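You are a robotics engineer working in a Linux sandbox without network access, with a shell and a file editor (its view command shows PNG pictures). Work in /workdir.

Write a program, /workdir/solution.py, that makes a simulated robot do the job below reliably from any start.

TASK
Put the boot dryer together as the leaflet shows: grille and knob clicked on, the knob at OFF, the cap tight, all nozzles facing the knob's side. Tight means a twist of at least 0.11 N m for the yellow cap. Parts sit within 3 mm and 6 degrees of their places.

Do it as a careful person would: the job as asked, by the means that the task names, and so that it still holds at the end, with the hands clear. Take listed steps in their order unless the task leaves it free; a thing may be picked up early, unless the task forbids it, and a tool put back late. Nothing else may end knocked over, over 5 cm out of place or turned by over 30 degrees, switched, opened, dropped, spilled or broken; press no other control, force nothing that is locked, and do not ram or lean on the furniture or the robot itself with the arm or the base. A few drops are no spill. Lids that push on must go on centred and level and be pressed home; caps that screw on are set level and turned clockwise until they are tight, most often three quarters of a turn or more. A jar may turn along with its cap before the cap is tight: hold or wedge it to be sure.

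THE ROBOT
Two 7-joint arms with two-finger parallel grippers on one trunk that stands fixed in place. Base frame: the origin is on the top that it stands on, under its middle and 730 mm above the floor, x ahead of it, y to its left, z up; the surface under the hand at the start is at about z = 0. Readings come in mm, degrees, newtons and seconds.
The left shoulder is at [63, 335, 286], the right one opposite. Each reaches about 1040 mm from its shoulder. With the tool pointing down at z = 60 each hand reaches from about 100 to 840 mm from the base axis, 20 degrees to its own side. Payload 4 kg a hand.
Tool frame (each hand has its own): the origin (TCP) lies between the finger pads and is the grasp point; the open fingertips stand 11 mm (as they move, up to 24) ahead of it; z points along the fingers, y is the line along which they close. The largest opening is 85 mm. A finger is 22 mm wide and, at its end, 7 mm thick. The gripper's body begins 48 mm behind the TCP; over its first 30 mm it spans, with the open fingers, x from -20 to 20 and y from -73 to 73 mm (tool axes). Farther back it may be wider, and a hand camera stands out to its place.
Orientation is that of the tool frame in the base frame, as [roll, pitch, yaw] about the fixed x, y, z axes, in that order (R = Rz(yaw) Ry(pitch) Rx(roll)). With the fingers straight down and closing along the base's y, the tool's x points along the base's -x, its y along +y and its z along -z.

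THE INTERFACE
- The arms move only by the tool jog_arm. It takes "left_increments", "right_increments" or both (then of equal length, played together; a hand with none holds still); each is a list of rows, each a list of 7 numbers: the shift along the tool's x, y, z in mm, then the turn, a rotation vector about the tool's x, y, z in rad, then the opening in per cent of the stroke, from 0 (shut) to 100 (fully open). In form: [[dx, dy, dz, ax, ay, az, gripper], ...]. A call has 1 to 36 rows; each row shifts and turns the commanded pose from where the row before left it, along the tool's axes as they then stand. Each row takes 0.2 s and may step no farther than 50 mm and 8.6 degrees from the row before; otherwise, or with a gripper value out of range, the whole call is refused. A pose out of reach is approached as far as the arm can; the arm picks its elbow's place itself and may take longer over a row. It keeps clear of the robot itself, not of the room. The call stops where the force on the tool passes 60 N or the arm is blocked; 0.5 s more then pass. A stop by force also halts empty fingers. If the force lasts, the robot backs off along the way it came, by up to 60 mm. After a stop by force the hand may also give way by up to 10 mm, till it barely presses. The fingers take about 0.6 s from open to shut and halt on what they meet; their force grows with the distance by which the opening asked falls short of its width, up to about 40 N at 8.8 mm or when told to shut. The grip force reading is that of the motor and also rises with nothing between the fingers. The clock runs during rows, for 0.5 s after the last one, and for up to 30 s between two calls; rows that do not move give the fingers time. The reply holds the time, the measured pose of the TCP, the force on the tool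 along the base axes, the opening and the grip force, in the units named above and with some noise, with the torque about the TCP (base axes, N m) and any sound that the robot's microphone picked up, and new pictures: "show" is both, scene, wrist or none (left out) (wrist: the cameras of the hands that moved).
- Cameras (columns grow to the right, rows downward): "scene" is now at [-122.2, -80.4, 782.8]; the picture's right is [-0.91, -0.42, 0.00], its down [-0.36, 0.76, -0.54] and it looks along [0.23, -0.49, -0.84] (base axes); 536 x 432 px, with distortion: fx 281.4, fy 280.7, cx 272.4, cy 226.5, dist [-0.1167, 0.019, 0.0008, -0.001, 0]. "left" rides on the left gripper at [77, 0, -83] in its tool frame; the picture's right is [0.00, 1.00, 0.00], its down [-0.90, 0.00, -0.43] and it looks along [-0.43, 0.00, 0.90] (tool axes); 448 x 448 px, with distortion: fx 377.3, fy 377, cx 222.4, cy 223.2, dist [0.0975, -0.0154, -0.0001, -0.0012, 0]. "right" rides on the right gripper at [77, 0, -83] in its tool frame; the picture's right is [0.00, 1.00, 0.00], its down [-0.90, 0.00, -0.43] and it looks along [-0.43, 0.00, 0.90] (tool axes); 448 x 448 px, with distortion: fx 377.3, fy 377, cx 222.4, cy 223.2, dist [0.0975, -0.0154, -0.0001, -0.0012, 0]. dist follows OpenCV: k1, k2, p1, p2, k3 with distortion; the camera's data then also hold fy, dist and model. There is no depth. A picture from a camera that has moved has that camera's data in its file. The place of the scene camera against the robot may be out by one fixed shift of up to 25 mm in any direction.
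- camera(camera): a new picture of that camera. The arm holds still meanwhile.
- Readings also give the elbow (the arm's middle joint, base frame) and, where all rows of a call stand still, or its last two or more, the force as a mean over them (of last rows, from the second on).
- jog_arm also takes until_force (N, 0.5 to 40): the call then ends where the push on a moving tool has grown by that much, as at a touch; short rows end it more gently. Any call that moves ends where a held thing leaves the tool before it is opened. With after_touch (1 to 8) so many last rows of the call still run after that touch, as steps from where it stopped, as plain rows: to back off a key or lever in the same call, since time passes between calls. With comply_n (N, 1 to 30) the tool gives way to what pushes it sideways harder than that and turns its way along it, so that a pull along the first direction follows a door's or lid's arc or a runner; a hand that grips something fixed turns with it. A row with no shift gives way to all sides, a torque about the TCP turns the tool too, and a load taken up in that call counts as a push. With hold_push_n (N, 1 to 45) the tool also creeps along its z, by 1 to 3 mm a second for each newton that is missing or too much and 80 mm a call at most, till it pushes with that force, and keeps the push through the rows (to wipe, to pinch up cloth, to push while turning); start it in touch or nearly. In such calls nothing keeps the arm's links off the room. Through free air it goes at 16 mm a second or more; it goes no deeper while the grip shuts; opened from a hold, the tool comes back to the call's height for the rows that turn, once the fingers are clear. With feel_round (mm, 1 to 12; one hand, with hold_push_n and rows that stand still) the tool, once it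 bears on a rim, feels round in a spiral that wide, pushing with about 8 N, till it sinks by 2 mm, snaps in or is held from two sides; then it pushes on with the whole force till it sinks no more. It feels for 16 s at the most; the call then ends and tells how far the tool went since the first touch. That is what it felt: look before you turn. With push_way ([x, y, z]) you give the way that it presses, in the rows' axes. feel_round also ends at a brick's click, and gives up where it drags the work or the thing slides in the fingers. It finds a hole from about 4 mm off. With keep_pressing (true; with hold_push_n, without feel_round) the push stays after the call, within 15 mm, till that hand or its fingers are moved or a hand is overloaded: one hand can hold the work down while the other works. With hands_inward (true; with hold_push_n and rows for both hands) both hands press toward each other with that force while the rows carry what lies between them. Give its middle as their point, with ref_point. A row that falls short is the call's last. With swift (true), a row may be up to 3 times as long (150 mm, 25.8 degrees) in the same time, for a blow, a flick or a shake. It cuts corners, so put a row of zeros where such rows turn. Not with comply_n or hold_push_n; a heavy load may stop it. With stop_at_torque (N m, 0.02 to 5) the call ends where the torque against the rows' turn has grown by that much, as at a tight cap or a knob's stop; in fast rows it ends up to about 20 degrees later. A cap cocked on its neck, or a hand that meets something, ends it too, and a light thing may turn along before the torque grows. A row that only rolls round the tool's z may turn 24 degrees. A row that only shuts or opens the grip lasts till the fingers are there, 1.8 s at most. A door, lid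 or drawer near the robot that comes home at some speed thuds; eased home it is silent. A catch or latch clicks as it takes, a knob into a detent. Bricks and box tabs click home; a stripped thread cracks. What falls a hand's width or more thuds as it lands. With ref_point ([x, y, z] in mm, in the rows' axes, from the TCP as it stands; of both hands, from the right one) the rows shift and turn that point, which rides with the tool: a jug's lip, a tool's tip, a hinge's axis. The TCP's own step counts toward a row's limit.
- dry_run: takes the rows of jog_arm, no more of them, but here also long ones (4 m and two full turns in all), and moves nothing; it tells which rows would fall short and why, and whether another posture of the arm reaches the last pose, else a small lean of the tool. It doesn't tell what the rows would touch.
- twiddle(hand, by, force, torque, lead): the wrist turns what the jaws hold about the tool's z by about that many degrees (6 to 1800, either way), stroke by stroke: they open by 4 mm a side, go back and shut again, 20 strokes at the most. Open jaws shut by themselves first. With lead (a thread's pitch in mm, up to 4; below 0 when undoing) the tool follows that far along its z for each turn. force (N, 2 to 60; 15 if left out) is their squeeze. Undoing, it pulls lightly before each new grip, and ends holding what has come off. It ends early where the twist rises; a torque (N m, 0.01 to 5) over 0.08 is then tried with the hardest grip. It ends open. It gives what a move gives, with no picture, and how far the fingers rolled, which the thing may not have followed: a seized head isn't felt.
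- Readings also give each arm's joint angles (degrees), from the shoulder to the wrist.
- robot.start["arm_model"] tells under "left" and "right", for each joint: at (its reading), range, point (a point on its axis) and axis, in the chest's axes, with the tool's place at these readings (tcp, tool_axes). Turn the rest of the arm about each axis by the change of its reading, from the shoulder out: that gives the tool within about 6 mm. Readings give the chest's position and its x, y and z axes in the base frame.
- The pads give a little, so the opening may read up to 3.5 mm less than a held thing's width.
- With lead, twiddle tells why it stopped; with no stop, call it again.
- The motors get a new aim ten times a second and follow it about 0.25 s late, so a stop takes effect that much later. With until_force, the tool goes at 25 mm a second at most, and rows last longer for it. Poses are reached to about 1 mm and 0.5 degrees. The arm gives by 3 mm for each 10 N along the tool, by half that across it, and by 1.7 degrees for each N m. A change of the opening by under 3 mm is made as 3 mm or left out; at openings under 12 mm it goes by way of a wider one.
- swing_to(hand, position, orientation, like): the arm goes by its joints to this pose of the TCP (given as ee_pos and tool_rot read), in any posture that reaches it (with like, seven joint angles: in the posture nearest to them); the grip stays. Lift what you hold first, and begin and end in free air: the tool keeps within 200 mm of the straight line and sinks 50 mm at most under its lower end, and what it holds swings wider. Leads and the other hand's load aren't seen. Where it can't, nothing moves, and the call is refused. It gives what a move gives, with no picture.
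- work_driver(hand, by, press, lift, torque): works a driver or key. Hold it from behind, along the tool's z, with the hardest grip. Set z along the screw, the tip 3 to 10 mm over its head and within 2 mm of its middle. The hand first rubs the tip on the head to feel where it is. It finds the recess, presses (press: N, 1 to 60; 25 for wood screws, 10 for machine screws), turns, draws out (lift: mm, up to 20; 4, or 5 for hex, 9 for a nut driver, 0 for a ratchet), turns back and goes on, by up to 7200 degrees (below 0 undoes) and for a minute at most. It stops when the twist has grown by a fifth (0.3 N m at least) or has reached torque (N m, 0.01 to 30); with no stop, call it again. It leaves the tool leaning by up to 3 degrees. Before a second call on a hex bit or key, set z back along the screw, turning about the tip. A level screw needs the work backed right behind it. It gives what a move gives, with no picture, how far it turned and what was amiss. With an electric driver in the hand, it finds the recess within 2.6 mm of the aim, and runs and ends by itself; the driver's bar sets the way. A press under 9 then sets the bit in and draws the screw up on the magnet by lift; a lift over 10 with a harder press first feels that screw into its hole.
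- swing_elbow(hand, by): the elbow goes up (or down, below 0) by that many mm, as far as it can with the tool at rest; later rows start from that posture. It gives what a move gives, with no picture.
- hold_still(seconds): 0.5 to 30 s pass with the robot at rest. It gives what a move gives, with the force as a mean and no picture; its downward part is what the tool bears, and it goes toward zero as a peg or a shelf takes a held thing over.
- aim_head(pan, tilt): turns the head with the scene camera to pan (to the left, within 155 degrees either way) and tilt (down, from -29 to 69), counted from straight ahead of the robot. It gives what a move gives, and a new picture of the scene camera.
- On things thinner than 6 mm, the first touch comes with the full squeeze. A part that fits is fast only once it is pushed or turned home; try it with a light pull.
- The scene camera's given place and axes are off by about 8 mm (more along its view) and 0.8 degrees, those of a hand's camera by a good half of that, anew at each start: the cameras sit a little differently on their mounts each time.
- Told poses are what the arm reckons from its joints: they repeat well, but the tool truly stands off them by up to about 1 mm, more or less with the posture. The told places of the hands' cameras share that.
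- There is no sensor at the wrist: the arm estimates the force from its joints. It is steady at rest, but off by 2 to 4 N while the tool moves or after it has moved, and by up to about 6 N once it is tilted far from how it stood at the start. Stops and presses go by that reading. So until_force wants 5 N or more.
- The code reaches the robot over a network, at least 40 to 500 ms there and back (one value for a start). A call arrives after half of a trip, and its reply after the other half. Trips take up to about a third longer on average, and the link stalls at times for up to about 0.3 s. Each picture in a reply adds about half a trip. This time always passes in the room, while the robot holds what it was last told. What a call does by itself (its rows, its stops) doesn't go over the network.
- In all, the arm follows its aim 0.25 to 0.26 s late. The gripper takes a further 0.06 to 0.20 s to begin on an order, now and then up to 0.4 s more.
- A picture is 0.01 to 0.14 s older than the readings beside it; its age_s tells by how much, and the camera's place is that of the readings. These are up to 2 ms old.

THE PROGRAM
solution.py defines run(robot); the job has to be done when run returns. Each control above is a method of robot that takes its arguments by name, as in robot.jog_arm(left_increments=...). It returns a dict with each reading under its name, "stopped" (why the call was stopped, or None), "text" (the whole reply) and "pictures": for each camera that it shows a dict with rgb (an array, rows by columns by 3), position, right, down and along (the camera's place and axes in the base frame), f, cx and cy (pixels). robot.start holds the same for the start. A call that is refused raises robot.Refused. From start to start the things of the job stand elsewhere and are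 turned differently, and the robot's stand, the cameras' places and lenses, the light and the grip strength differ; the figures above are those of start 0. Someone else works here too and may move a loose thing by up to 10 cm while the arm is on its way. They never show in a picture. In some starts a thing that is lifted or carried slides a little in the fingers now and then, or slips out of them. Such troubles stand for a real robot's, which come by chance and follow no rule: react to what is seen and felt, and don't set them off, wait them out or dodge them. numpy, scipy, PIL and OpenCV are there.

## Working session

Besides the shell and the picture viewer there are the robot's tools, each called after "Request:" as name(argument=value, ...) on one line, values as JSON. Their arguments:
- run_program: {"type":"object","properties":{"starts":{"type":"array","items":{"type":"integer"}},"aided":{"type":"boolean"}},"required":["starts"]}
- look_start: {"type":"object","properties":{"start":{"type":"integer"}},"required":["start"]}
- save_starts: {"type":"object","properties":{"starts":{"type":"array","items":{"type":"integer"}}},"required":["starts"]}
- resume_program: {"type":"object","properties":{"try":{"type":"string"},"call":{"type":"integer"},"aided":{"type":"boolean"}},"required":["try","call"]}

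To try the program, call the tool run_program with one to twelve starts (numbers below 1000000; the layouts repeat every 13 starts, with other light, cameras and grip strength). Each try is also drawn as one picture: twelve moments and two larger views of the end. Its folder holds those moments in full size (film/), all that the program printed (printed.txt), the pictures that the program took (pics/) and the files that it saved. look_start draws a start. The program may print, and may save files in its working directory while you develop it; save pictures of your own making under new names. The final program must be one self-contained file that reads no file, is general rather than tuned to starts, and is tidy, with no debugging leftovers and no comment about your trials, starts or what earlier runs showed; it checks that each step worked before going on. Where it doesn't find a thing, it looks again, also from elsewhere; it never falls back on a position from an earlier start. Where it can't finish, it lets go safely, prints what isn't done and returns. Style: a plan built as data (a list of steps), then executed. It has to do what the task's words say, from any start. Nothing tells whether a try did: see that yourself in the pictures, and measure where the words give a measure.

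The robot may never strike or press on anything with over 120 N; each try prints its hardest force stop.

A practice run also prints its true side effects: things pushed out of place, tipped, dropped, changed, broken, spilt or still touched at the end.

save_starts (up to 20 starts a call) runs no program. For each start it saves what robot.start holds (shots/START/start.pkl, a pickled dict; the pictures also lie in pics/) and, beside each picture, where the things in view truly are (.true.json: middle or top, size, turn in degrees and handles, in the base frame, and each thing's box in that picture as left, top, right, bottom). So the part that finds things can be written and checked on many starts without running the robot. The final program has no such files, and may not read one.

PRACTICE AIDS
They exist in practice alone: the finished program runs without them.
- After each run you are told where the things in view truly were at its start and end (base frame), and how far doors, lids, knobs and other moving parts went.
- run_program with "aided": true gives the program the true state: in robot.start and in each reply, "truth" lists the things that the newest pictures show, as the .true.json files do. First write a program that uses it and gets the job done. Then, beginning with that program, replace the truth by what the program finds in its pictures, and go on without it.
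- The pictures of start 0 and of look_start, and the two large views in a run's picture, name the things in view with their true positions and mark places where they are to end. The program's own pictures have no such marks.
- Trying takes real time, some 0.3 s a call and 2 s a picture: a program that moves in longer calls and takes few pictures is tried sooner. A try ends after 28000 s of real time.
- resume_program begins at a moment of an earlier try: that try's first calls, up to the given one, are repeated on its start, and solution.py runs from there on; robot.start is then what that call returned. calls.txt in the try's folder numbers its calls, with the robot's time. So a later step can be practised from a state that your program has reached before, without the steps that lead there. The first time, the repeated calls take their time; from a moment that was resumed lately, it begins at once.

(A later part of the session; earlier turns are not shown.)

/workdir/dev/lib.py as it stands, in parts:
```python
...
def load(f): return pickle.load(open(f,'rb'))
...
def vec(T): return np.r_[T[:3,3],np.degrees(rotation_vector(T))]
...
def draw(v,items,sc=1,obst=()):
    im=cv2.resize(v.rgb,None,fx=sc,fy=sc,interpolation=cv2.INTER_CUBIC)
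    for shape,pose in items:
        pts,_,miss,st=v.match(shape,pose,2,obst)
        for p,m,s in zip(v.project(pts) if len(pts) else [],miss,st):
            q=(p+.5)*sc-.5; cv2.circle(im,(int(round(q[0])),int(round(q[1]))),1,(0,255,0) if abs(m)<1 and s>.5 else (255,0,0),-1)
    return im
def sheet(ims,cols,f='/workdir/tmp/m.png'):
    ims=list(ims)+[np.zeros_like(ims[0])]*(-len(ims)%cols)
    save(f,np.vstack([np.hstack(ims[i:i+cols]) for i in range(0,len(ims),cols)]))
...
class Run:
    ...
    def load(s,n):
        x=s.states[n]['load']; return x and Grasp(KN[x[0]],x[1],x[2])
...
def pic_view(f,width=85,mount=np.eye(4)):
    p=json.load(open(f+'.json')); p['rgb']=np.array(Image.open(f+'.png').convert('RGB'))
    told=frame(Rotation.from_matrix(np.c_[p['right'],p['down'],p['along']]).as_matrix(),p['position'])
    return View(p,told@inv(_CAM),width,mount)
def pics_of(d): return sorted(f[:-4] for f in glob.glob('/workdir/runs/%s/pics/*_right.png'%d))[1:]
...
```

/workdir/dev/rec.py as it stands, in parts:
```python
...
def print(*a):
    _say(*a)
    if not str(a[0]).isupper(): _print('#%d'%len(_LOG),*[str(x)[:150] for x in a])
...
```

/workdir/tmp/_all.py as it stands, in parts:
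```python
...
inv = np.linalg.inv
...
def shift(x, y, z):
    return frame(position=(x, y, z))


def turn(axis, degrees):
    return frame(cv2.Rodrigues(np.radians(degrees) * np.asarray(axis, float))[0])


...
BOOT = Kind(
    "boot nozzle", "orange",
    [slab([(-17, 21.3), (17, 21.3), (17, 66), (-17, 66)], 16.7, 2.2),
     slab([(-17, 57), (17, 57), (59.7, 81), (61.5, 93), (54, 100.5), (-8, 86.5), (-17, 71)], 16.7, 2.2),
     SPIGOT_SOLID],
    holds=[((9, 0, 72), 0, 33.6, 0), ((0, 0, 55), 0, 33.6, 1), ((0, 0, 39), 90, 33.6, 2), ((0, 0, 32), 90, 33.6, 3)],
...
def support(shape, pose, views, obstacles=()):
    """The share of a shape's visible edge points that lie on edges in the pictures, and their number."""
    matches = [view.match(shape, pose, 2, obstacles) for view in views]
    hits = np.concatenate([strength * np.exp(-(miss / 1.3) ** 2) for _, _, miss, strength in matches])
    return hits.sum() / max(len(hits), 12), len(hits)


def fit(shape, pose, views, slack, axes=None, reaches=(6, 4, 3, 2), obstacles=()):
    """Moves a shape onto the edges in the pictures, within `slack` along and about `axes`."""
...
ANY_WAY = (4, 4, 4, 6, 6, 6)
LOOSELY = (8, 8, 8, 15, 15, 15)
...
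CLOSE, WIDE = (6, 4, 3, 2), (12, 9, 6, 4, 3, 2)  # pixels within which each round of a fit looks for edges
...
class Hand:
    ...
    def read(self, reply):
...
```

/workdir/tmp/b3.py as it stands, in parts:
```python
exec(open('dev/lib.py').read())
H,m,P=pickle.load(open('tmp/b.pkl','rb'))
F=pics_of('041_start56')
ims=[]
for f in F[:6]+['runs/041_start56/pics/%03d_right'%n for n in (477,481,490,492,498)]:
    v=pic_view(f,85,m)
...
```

View /workdir/tmp/m.png

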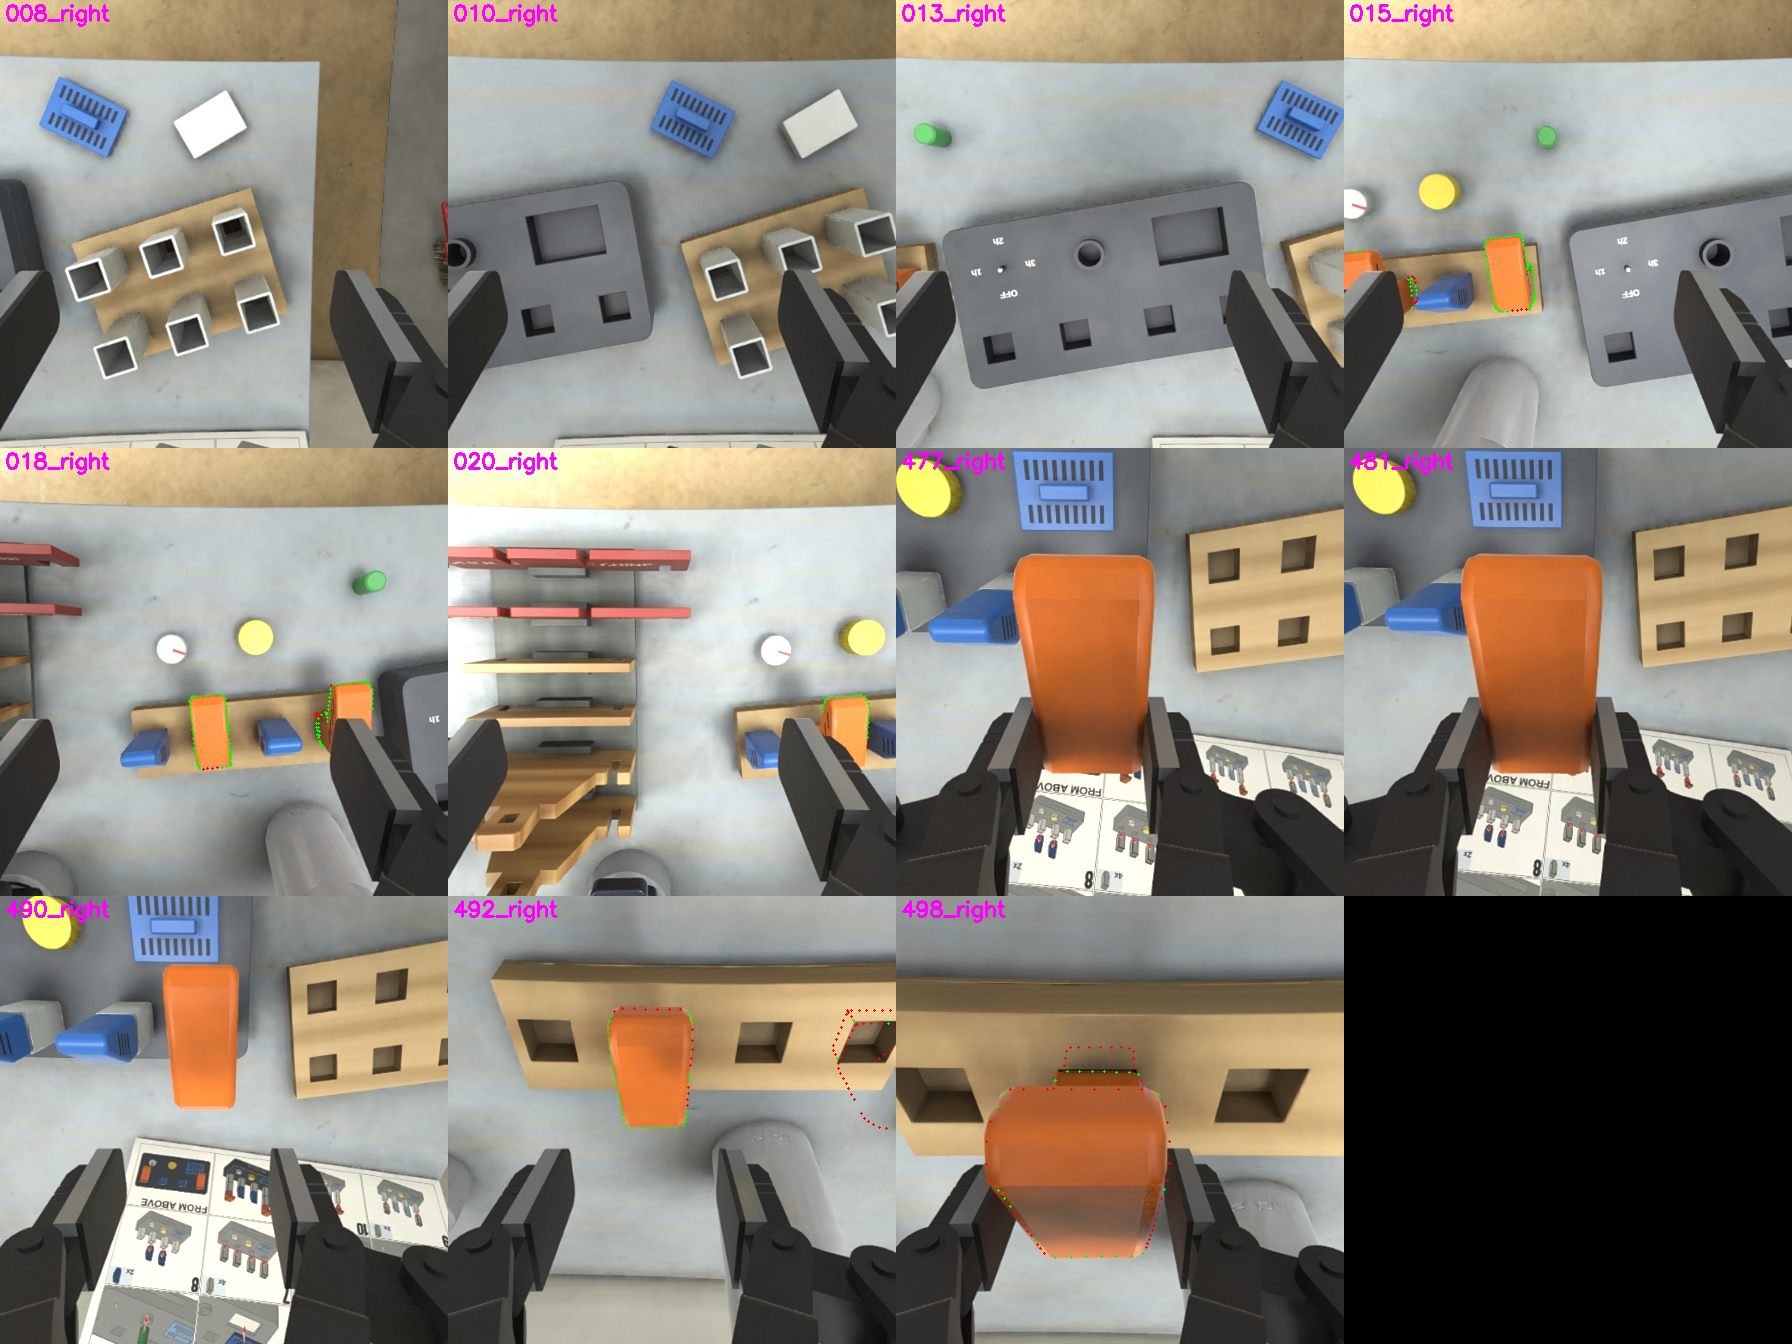

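```bash
cd /workdir && cat > tmp/b4.py <<'E'
exec(open('dev/lib.py').read())
H,m,P=pickle.load(open('tmp/b.pkl','rb'))
F=pics_of('041_start56')
b=P[0]
V=[pic_view('runs/041_start56/pics/%03d_right'%n,85,m) for n in (429,437,441,443,449)]
for t in range(-30,31,10):
  for dz in (0,10,20):
    g=shift(0,0,dz)@b@shift(0,0,10)@turn(Y,t)@shift(0,0,-10)
    p=fit(BOOT.shape,g,V,LOOSELY,None,WIDE); p=fit(BOOT.shape,p,V,ANY_WAY)
    print(t,dz,np.round(support(BOOT.shape,p,V)[0],2),vec(inv(b)@p))
ims=[]
for f in F:
    n=int(f[-9:-6])
    if n>430: break
    v=pic_view(f,85,m)
    s,c=support(BOOT.shape,b,[v])
    if c>25:
        print(n,round(s,2),c)
        if n>100:
            im=draw(v,[(BOOT.shape,b)]).copy(); cv2.putText(im,f[-9:],(5,20),0,.7,(255,0,255),2); ims.append(im)
sheet(ims[-12:],4)
E
python3 tmp/b4.py
```

```text
-30 0 0.18 [ 45.21  -1.68  43.77  -1.95 -41.95  -4.11]
-30 10 0.17 [ 45.34  -2.3   42.46  -2.5  -47.61  -1.77]
-30 20 0.22 [ 42.06  -2.17  53.59  -3.56 -47.11   1.82]
-20 0 0.24 [ 18.41  -7.36   5.72  -5.44 -26.68   0.46]
-20 10 0.18 [ 34.63  -4.99  28.22  -4.76 -38.57   2.19]
-20 20 0.15 [ 19.34  -2.79  35.98  -3.67 -20.62  -3.96]
-10 0 0.3 [-9.03 -7.04 -8.29 -4.38 -3.08  0.04]
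-10 10 0.19 [  9.03  -7.06   3.    -5.29 -15.84  -0.21]
-10 20 0.15 [ 4.55 -3.94 24.36 -3.2  -7.52  1.34]
0 0 0.43 [-9.91 -7.31 -1.2  -5.28  7.61 -0.84]
0 10 0.18 [ 3.48 -6.43  5.4  -4.88 -2.88 -0.31]
0 20 0.18 [-5.   -7.   16.61 -6.6  -0.66 -1.63]
10 0 0.8 [-3.38  1.93  5.1   1.16 15.72  0.05]
10 10 0.56 [-6.08  0.8   0.65  0.42 10.66  0.07]
10 20 0.24 [-4.8  -6.4  18.85 -6.14 10.96 -1.48]
20 0 0.49 [-12.34   0.64  12.33   0.04  26.66  -0.97]
20 10 0.6 [-5.74  1.6   9.94  1.   20.99  0.06]
20 20 0.7 [-4.5  10.9   6.25  7.51 16.52  0.37]
30 0 0.34 [-19.41  -3.4   40.14  -3.79  59.44  -2.01]
30 10 0.43 [ 7.05 -6.53  6.38 -4.89 17.58 -0.47]
30 20 0.61 [-5.75  1.09  9.52  0.49 20.61 -0.21]
15 0.86 65
18 0.82 52
25 0.65 87
97 0.54 83
111 0.18 71
116 0.1 56
124 0.17 73
126 0.32 68
139 0.84 58
141 0.71 64
143 0.6 65
146 0.54 92
152 0.44 36
162 0.2 63
166 0.1 61
172 0.15 73
174 0.08 65
202 0.19 57
206 0.12 43
213 0.28 64
217 0.32 50
231 0.25 72
235 0.22 62
243 0.27 82
256 0.17 76
260 0.21 59
267 0.22 83
283 0.43 44
293 0.3 60
324 0.29 80
327 0.2 56
389 0.27 67
392 0.38 63
400 0.38 77
427 0.26 27
429 0.27 48
```

View /workdir/tmp/m.png

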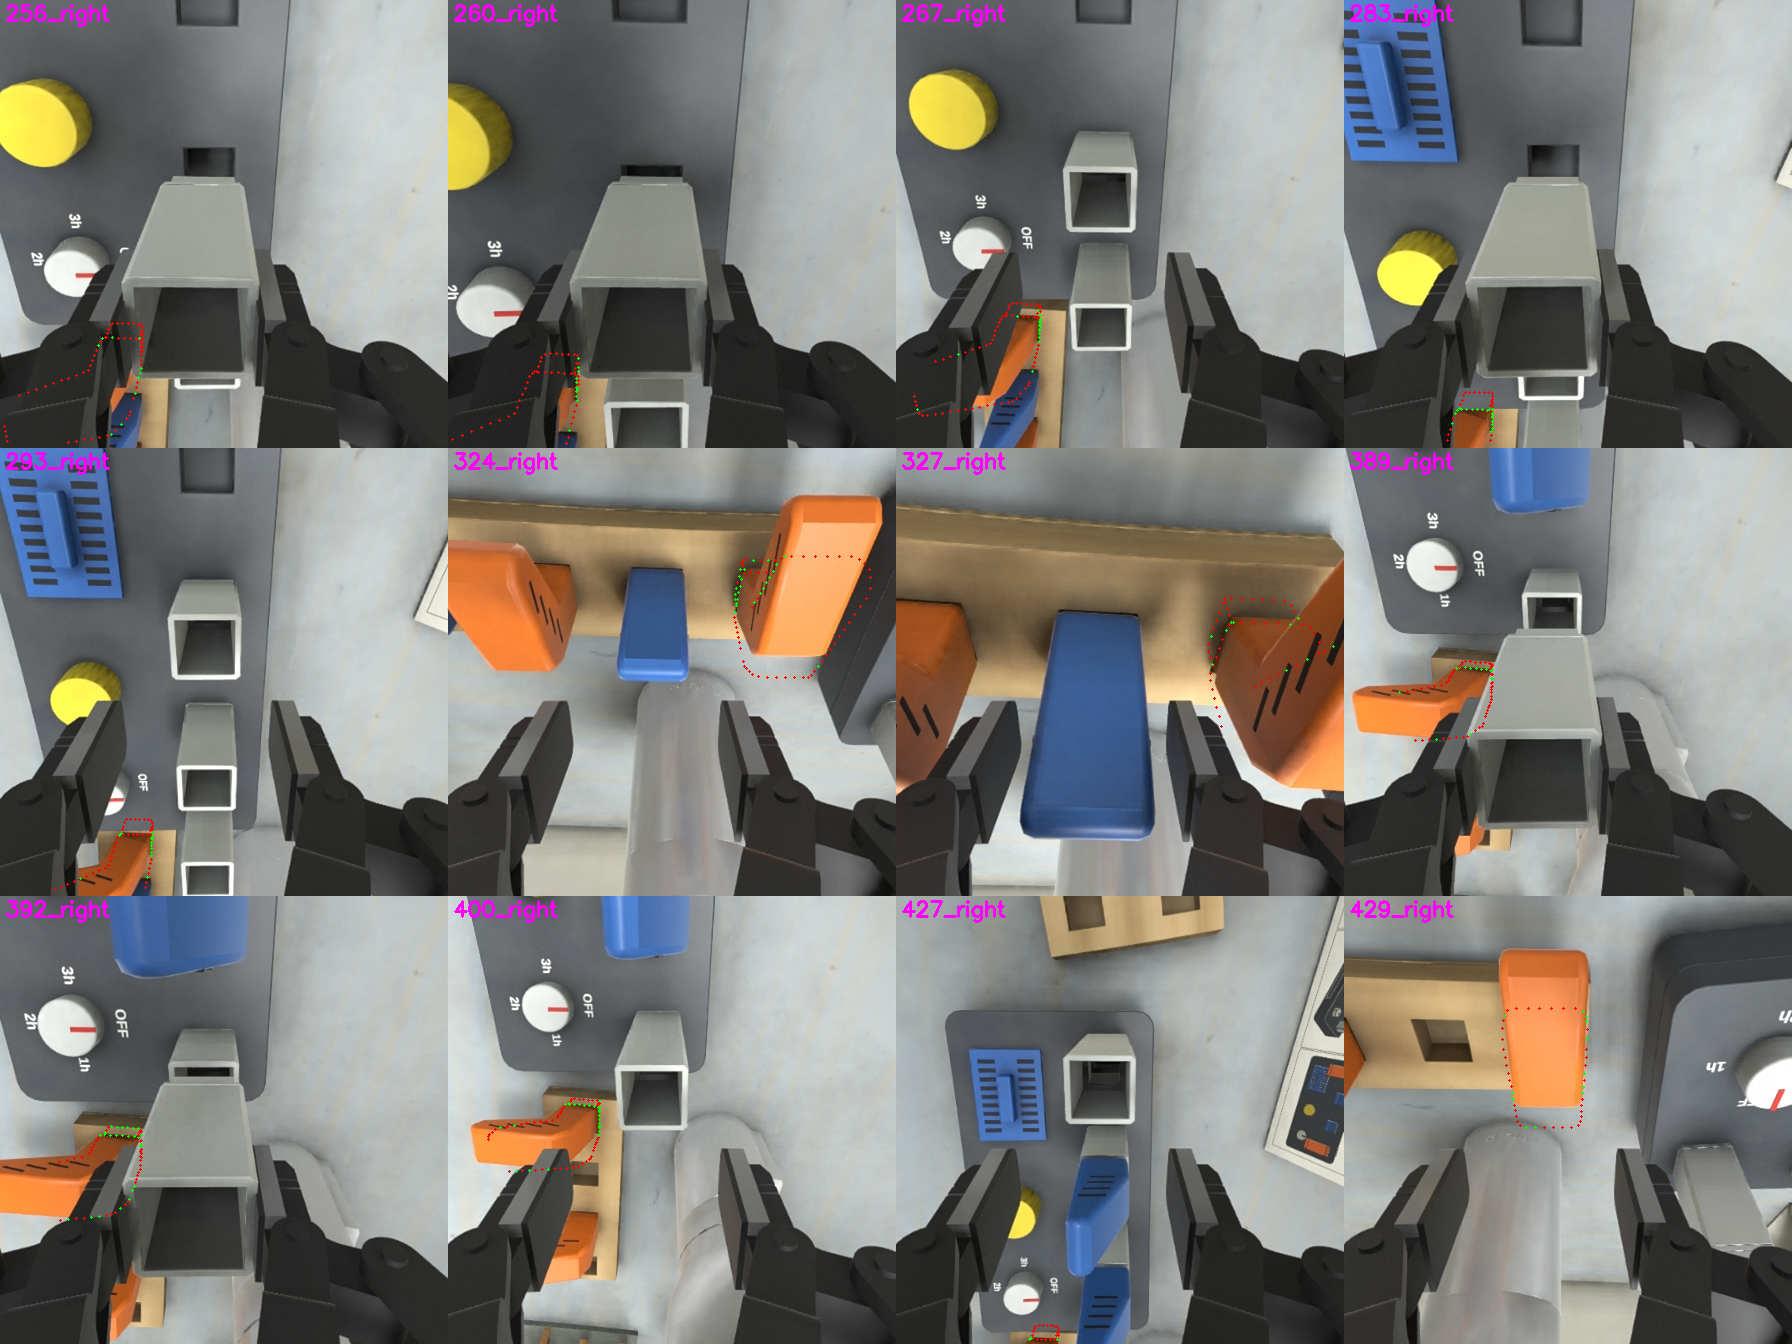

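```bash
cd /workdir && cat > tmp/b5.py <<'E'
exec(open('dev/lib.py').read())
H,m,P=pickle.load(open('tmp/b.pkl','rb'))
F=pics_of('041_start56')
b=P[0]
ims=[]
for n in (126,133,139,141,143,146,152,162,166,172,174,186,188,195,202,206,213,217,231,243):
    f='runs/041_start56/pics/%03d_right'%n
    v=pic_view(f,85,m)
    print(n,v.tool[:3,3],v.tool[:3,2],v.tool[:3,0])
    im=draw(v,[(BOOT.shape,b)]).copy(); cv2.putText(im,f[-9:],(5,20),0,.7,(255,0,255),2); ims.append(im)
sheet(ims,5)
E
python3 tmp/b5.py
```

```text
126 [ 332.07 -261.17  111.71] [-0.16 -0.05 -0.99] [ 0.95  0.25 -0.17]
133 [ 316.63 -263.72   24.08] [-0.17 -0.05 -0.99] [ 0.95  0.26 -0.17]
139 [ 298.07 -314.7   246.73] [-0.02 -0.08 -1.  ] [-0.26 -0.96  0.09]
141 [ 361.71 -266.13  246.73] [ 0.08 -0.   -1.  ] [ 1.   -0.    0.08]
143 [ 297.71 -216.73  246.73] [-0.02  0.09 -1.  ] [-0.26  0.96  0.09]
146 [ 316.5  -347.12  106.45] [-0.34  0.   -0.94] [ 0.94  0.   -0.34]
152 [ 285.79 -347.28   23.28] [-0.34  0.   -0.94] [ 0.94 -0.   -0.34]
162 [ 252.37 -565.63  144.3 ] [-0.22  0.27 -0.94] [ 0.6  -0.72 -0.35]
166 [ 252.76 -567.68  108.17] [-0.21  0.26 -0.94] [ 0.61 -0.72 -0.33]
172 [ 270.86 -589.1   180.28] [-0.21  0.25 -0.95] [ 0.61 -0.72 -0.32]
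174 [ 251.43 -564.04  188.36] [ 0.  0. -1.] [ 0.64 -0.77  0.  ]
186 [ 242.19 -561.19  185.63] [ 0.01  0.01 -1.  ] [-1.   -0.   -0.01]
188 [ 316.14 -160.45  110.95] [-0.15 -0.08 -0.99] [ 0.88  0.44 -0.17]
195 [ 302.01 -167.37   22.61] [-0.15 -0.08 -0.99] [ 0.89  0.43 -0.17]
202 [ 237.34 -474.67  143.94] [-0.14  0.1  -0.99] [ 0.8  -0.57 -0.17]
206 [ 237.69 -475.88  107.64] [-0.12  0.08 -0.99] [ 0.81 -0.58 -0.14]
213 [ 247.81 -481.86  167.44] [-0.11  0.08 -0.99] [ 0.81 -0.57 -0.14]
217 [ 237.08 -859.76  169.73] [-0.1   0.32 -0.94] [ 0.28 -0.9  -0.34]
231 [ 149.33 -473.15  189.78] [-0.05  0.34 -0.94] [ 0.16 -0.92 -0.35]
243 [ 155.12 -505.81  211.15] [-0.07  0.35 -0.93] [ 0.17 -0.92 -0.36]
```

View /workdir/tmp/m.png

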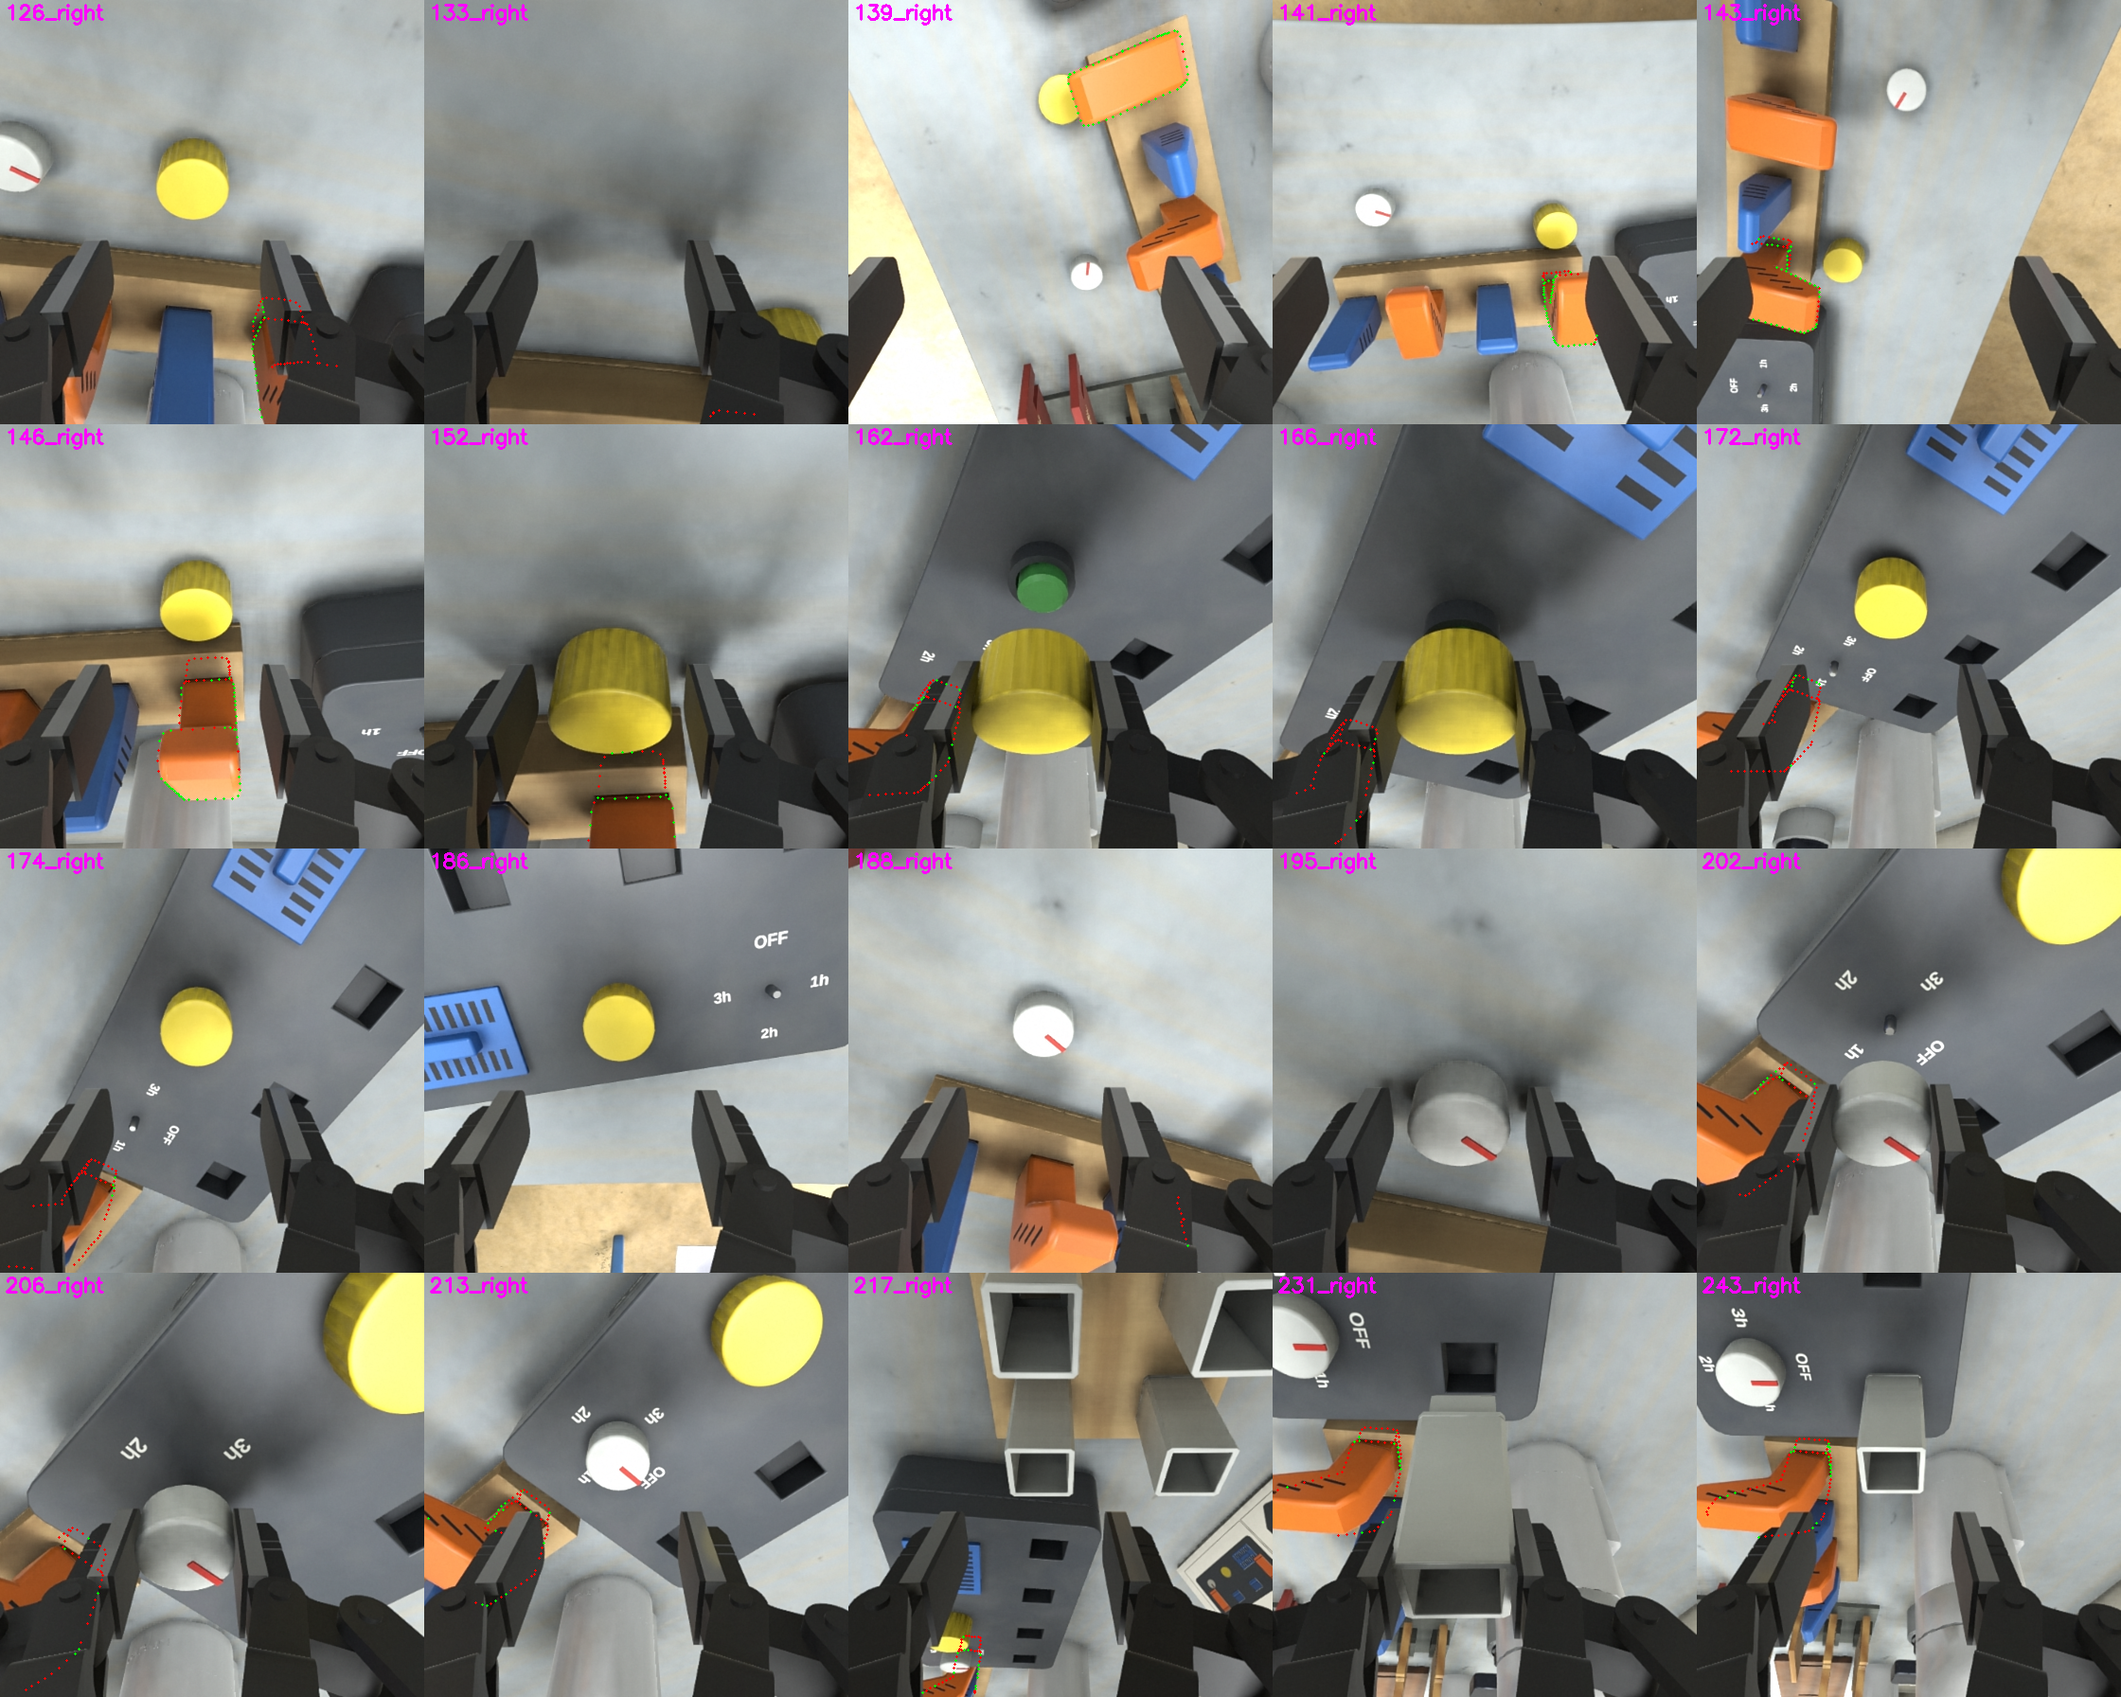

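```bash
cd /workdir && cat src/70_planner*; sed -n '140,162p' runs/041_start56/calls.txt
```

```text
# ---------------------------------------------------------------- planning

HOVER = 90
NEAR = 45
MOST_TILT = 68
PATH_MARGIN = 20


@dataclass(eq=False)
class Seat:
    """Where a part is put: its pose, how deep it goes in, and how far above it may be let go."""
    pose: np.ndarray
    depth: float = 0
    drop: float = 2
    on_housing: bool = False


def squared(tool, planned):
    """A tool pose in a part's frame, once the shut fingers have centred the part and turned it flat to them."""
    offset = inv(planned) @ tool
    return planned @ shift(offset[0, 3], 0, offset[2, 3]) @ turn(Y, np.degrees(rotation_vector(offset)[1]))


def clearance(points, obstacles, enough=40):
    """The least distance from the points to the table or an obstacle, up to `enough`."""
    least = min(enough, points[:, 2].min())
    for shape, pose in obstacles:
        near = points[norm(points - apply(pose, shape.centre), axis=1) < shape.radius + max(least, 0)]
        if len(near):
            least = min(least, shape.distance(apply(inv(pose), near)).min())
    return least


class Planner:
    """Chooses grasps, viewpoints and paths that the arm can reach and that keep clear of things."""

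    def __init__(self, arm, scene):
        self.arm, self.scene = arm, scene
        self.failed_grips = []

    def strain(self, tool):
        """A cost for the arm's posture at a tool pose; infinite if it can't be reached."""
        angles = self.arm.posture(tool)
        room = -1 if angles is None else self.arm.room(angles)
        if room < 4:
            return np.inf
        return max(0, 16 - room) / 5 + (angles[6] / 130) ** 2 + (angles[4] / 120) ** 2

    def effort(self, grasp, seat, obstacles):
        """A cost for taking a part from, or leaving it at, a place; infinite if that can't be done."""
        tool = raised(seat.pose, seat.drop) @ grasp.pose
        shut, wide = gripper(round(grasp.width)).skin, gripper(grasp.opening).skin
        room = 5
        for skin, pose in ([(wide, backed(tool, way)) for way in (0, 55, 20, 6, 13, 29, 40)]
                           + [(shut, raised(tool, way)) for way in (0, 12, 25, 55)]):
            room = clearance(apply(pose, skin), obstacles, room)
            if room < 0.8:
                return np.inf
        strain = self.strain(seat.pose @ grasp.pose)
        if strain == np.inf or np.inf in (self.strain(backed(tool, HOVER)), self.strain(raised(tool, HOVER))):
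            return np.inf
        failures = sum(within(tool, other, 15, 25) + within(tool, other, 6, 6) for other in self.failed_grips)
        return strain + (5 - room) / 3 + self.scene.crowding(apply(tool, wide)) + 3 * failures

    def turnings(self, grasp, seat):
        """The like-looking turns of a part at a seat that may be in reach, each with a cost for its tilt."""
        tools = seat.pose @ np.array(grasp.kind.alike) @ grasp.pose
        tilts = np.degrees(np.arccos(np.clip(-tools[:, 2, 2], -1, 1)))
        spans = norm(tools[:, :3, 3] - self.arm.hand * tools[:, :3, 2] - self.arm.shoulder, axis=1)
        usable = (tilts < MOST_TILT) & (spans > 250) & (spans < self.arm.upper + self.arm.fore)
        return [((tilts[index] / 30) ** 2, grasp.kind.alike[index]) for index in np.flatnonzero(usable)]

    def best_turning(self, grasp, seat, obstacles):
        """The least cost of a grasp at a seat, and the grasp as turned for it."""
        best = np.inf, None
        for cost, spin in self.turnings(grasp, seat):
            turned = Grasp(grasp.kind, spin @ grasp.pose, grasp.width)
            if cost + self.strain(seat.pose @ turned.pose) < best[0]:
                cost += self.effort(turned, seat, obstacles)
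                best = (cost, turned) if cost < best[0] else best
        return best

    def transfer(self, part, seats, without=None):
        """The best grasp to take a part to one of the seats, and that seat; None if there is none."""
        source = Seat(part.pose, drop=0)
        obstacles = self.scene.things(without or part) + self.scene.fixtures
        ranked = []
        for grasp in part.kind.grasps:
            at_source = [cost for cost, _ in self.turnings(grasp, source)]
            at_seats = at_source and [cost for seat in seats for cost, _ in self.turnings(grasp, seat)]
            if at_seats:
                ranked.append((grasp.cost + min(at_source), min(at_seats), grasp))
        best, choice = np.inf, None
        for first, second, grasp in sorted(ranked, key=lambda entry: entry[0] + entry[1]):
            if first + second > best - 0.3:
                break
            if not grasp.passes:
                continue
            picking, turned = self.best_turning(grasp, source, obstacles)
            for seat in seats:
                if grasp.cost + picking + second < best - 0.3:
                    total = grasp.cost + picking + self.best_turning(grasp, seat, obstacles)[0]
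                    if total < best:
                        best, choice = total, (turned, seat)
        return choice

    def free_spots(self, kind, without=None):
        """A few spots on the kit's stretch of table that have room for a part; the roomy and handy ones first."""
        spots = grid(*self.scene.extent, 20)
        room = self.scene.clutter.query(spots[:, :2], distance_upper_bound=500)[0]
        for shape, pose in self.scene.things(without) + self.scene.fixtures:
            room = np.minimum(room, shape.distance(apply(inv(pose), spots + 10 * Z)))
        reach = norm(spots[:, :2] - self.arm.shoulder[:2], axis=1)
        merit = np.minimum(room, 90) - 0.1 * np.abs(reach - 400) - 0.1 * (spots[:, 0] - self.arm.shoulder[0])
        chosen = []
        for index in np.argsort(-merit):
            if room[index] > kind.shape.radius + 10 and all(norm(spots[index] - other) > 100 for other in chosen):
                chosen.append(spots[index])
        return chosen[:3]

    def stands(self, kind, without=None):
        """Seats where a part can be set down upright, to be gripped anew."""
        if kind.spigot:
            holders = sorted(self.scene.vacant_holders(), key=lambda pose: abs(
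                norm(pose[:2, 3] - self.arm.shoulder[:2]) - 420))
            return [Seat(pose @ spin, SPIGOT, 5) for pose in holders[:3] for spin in spins(4 // kind.symmetry)]
        return [Seat(shift(*spot) @ spin @ kind.shape.grounded(turn(Y, lean)))
                for spot in self.free_spots(kind, without)
                for spin in spins(1 if len(kind.alike) > 8 else 8) for lean in kind.leans]

    def beds(self, kind, without=None):
        """For each way in which a part can lie, the seats where it can be laid down, to be gripped anew."""
        spots = self.free_spots(kind, without)
        return [[Seat(shift(*spot) @ spin @ rest) for spot in spots for spin in spins(8)] for rest in kind.fallen]

    def detour(self, part, goal):
        """A grasp and a place on the way, for a part that can't go to its goal in one grip."""
        kind = part.kind
        stands = self.stands(kind, part)
        onward = stands if kind.pointer else [goal] + stands
        for seats, targets in [(list(stands), [goal])] + [(beds, onward) for beds in self.beds(kind, part)]:
            for _ in range(3):
                choice = seats and self.transfer(part, seats)
                if not choice:
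                    break
                if self.transfer(Part(kind, choice[1].pose), targets, part):
                    return choice
                seats.remove(choice[1])
        return None

    def pokes(self, point):
        """Tool poses in which the lowest edge of the shut fingertips touches a point, the easy, upright ones first."""
        tools = [pointing_down(point, yaw, tilt) @ shift(-11 * np.sign(tilt), 0, -fingertip(0))
                 for tilt in (0, 10, 20, 35, 50) for yaw in range(-90, 91, 30)]
        return sorted(tools, key=lambda tool: self.strain(tool) + self.strain(raised(tool, 60))
                      + angle(tool[:3, 2], -Z) / 3)

    def plan_grip(self, part, goal):
        """A grasp that takes a part to its goal, or else to a place on the way, and that seat; or None."""
        direct = None if part.kind.pointer and not part.standing else self.transfer(part, [goal])
        return direct or self.detour(part, goal)

    def drag(self, part, goal):
        """A tool pose on a part's top, and a clear way along which it can slide to be gripped; or None."""
        shape, start, obstacles = part.kind.rough, part.pose, self.scene.things(part) + self.scene.fixtures
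        core, body = apply(start, part.kind.core), apply(start, shape.skin)
        column = core[norm(core - core.mean(0), axis=1).argmin()] + np.arange(100)[:, None] * Z
        tools = self.pokes(column[np.argmax(shape.distance(apply(inv(start), column)) > 0)])
        options, slim = [], min(0, clearance(body, obstacles)) - 3
        for length, spin in itertools.product((20, 40, 70, 100, 140), spins(36)):
            way = length * spin[:3, 0]
            moves = [shift(*way * share) for share in np.linspace(0, 1, 12)]
            if self.scene.open_ground(part.centre + way) and all(
                    clearance(apply(move, body), obstacles) > slim for move in moves):
                options.append((min(other.distance(apply(inv(pose), body + way)).min() for other, pose in obstacles),
                                way, moves))
        for _, way, moves in sorted(options, key=lambda option: -option[0])[:10]:
            fit_tools = (tool for tool in tools if all(
                self.strain(pose) < np.inf and clearance(apply(pose, gripper(0).skin), obstacles) > 2
                for pose in [raised(tool, 40)] + [move @ tool for move in moves]))
            tool = next(fit_tools, None)
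            part.pose = shift(*way) @ start
            worthwhile = tool is not None and self.plan_grip(part, goal)
            part.pose = start
            if worthwhile:
                return tool, way
        return None

    def viewpoints(self, point, count):
        """Tool poses that look at a point from well-spread sides."""
        obstacles = self.scene.things() + self.scene.fixtures
        options = []
        for yaw, tilt, distance in itertools.product(range(-140, 141, 35), (-20, -5, 10, 25), (270, 330, 400)):
            tool = pointing_down((0, 0, 0), yaw, tilt)
            eye = point - distance * tool[:3, :3] @ CAMERA_AXIS
            tool = shift(*(eye - apply(tool, CAMERA_PLACE))) @ tool
            cost = self.strain(tool) + max(0, tilt) / 15 + abs(distance - 300) / 70
            if cost < np.inf and tool[2, 3] > 150 and clearance(apply(tool, gripper(85).skin), obstacles) >= 40:
                options.append((cost, eye, tool))
        chosen = []
        while options and len(chosen) < count:
            merits = [min([norm(eye - other[1]) + gap(tool, other[2])[1] for other in chosen] + [260]) / 40 - cost
                      for cost, eye, tool in options]
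            chosen.append(options.pop(np.argmax(merits)))
        return sorted((tool for _, _, tool in chosen), key=lambda tool: np.arctan2(tool[1, 0], tool[0, 0]))

    def ceiling(self, tool):
        """How high the tool can rise straight up from a pose."""
        while tool[2, 3] < 450 and self.strain(raised(tool, 30)) < np.inf:
            tool = raised(tool, 20)
        return tool[2, 3]

    def route(self, hand, goal, load=None):
        """Rows from the hand's pose to the goal over the lowest clear height, and the posture they end in."""
        skin = gripper(round(hand.width)).skin
        if load:
            skin = np.vstack([skin, apply(inv(load.pose), load.kind.rough.skin)])
        obstacles = self.scene.things() + self.scene.fixtures
        step = (25, 6) if load else (40, 8)
        ends = [apply(pose, skin) for pose in (hand.pose, goal)]
        slim = min(2, *(clearance(points, obstacles) - 1 for points in ends))
        crowded = 2 + max(map(self.scene.crowding, ends))

        def keeps(poses, margin):
            return all(clearance(points, obstacles, margin) >= margin and self.scene.crowding(points) < crowded
                       for points in (apply(pose, skin) for pose in poses))

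        ceilings = [(pose, self.ceiling(pose)) for pose in (hand.pose, goal)]
        for height in np.arange(min(hand.pose[2, 3], goal[2, 3]), 450, 20):
            first, last = (lifted(pose, min(height, ceiling)) for pose, ceiling in ceilings)
            up, down = between(hand.pose, first, *step), between(last, goal, *step)
            rising, end = self.arm.follow(hand.angles, up), self.arm.posture(last)
            if rising is None or end is None or not keeps([first, last], PATH_MARGIN):
                continue
            across = [first]
            for share in np.linspace(0, 1, 41)[1:-1]:
                pose = self.arm.forward(rising[-1] + share * (end - rising[-1]))[0]
                pose[2, 3] = first[2, 3] + share * (last[2, 3] - first[2, 3])
                floor = np.interp(share, (0, 0.4, 0.6, 1), (first[2, 3], height, height, last[2, 3]))
                across.append(lifted(pose, floor))
            across = respaced(across + [last], *step)
            if keeps(across, PATH_MARGIN) and keeps(up + down, slim):
                trail = self.arm.follow(rising[-1], across + down)
                if trail:
                    return up + across + down, trail[-1]
        return None, None

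140 270.6 s jog_arm
141 271.6 s jog_arm
142 272.6 s jog_arm
143 274.9 s jog_arm
144 276.1 s jog_arm
145 278.1 s jog_arm
146 278.8 s jog_arm
147 280.9 s jog_arm
148 281.7 s jog_arm
149 282.9 s jog_arm
150 285.1 s jog_arm
151 286.0 s jog_arm
152 287.0 s jog_arm
153 287.9 s jog_arm
154 289.3 s jog_arm
155 348.5 s twiddle
156 349.5 s jog_arm
157 351.2 s jog_arm
158 352.0 s jog_arm
159 361.0 s jog_arm
160 361.8 s jog_arm
161 362.8 s jog_arm
162 365.4 s jog_arm
```

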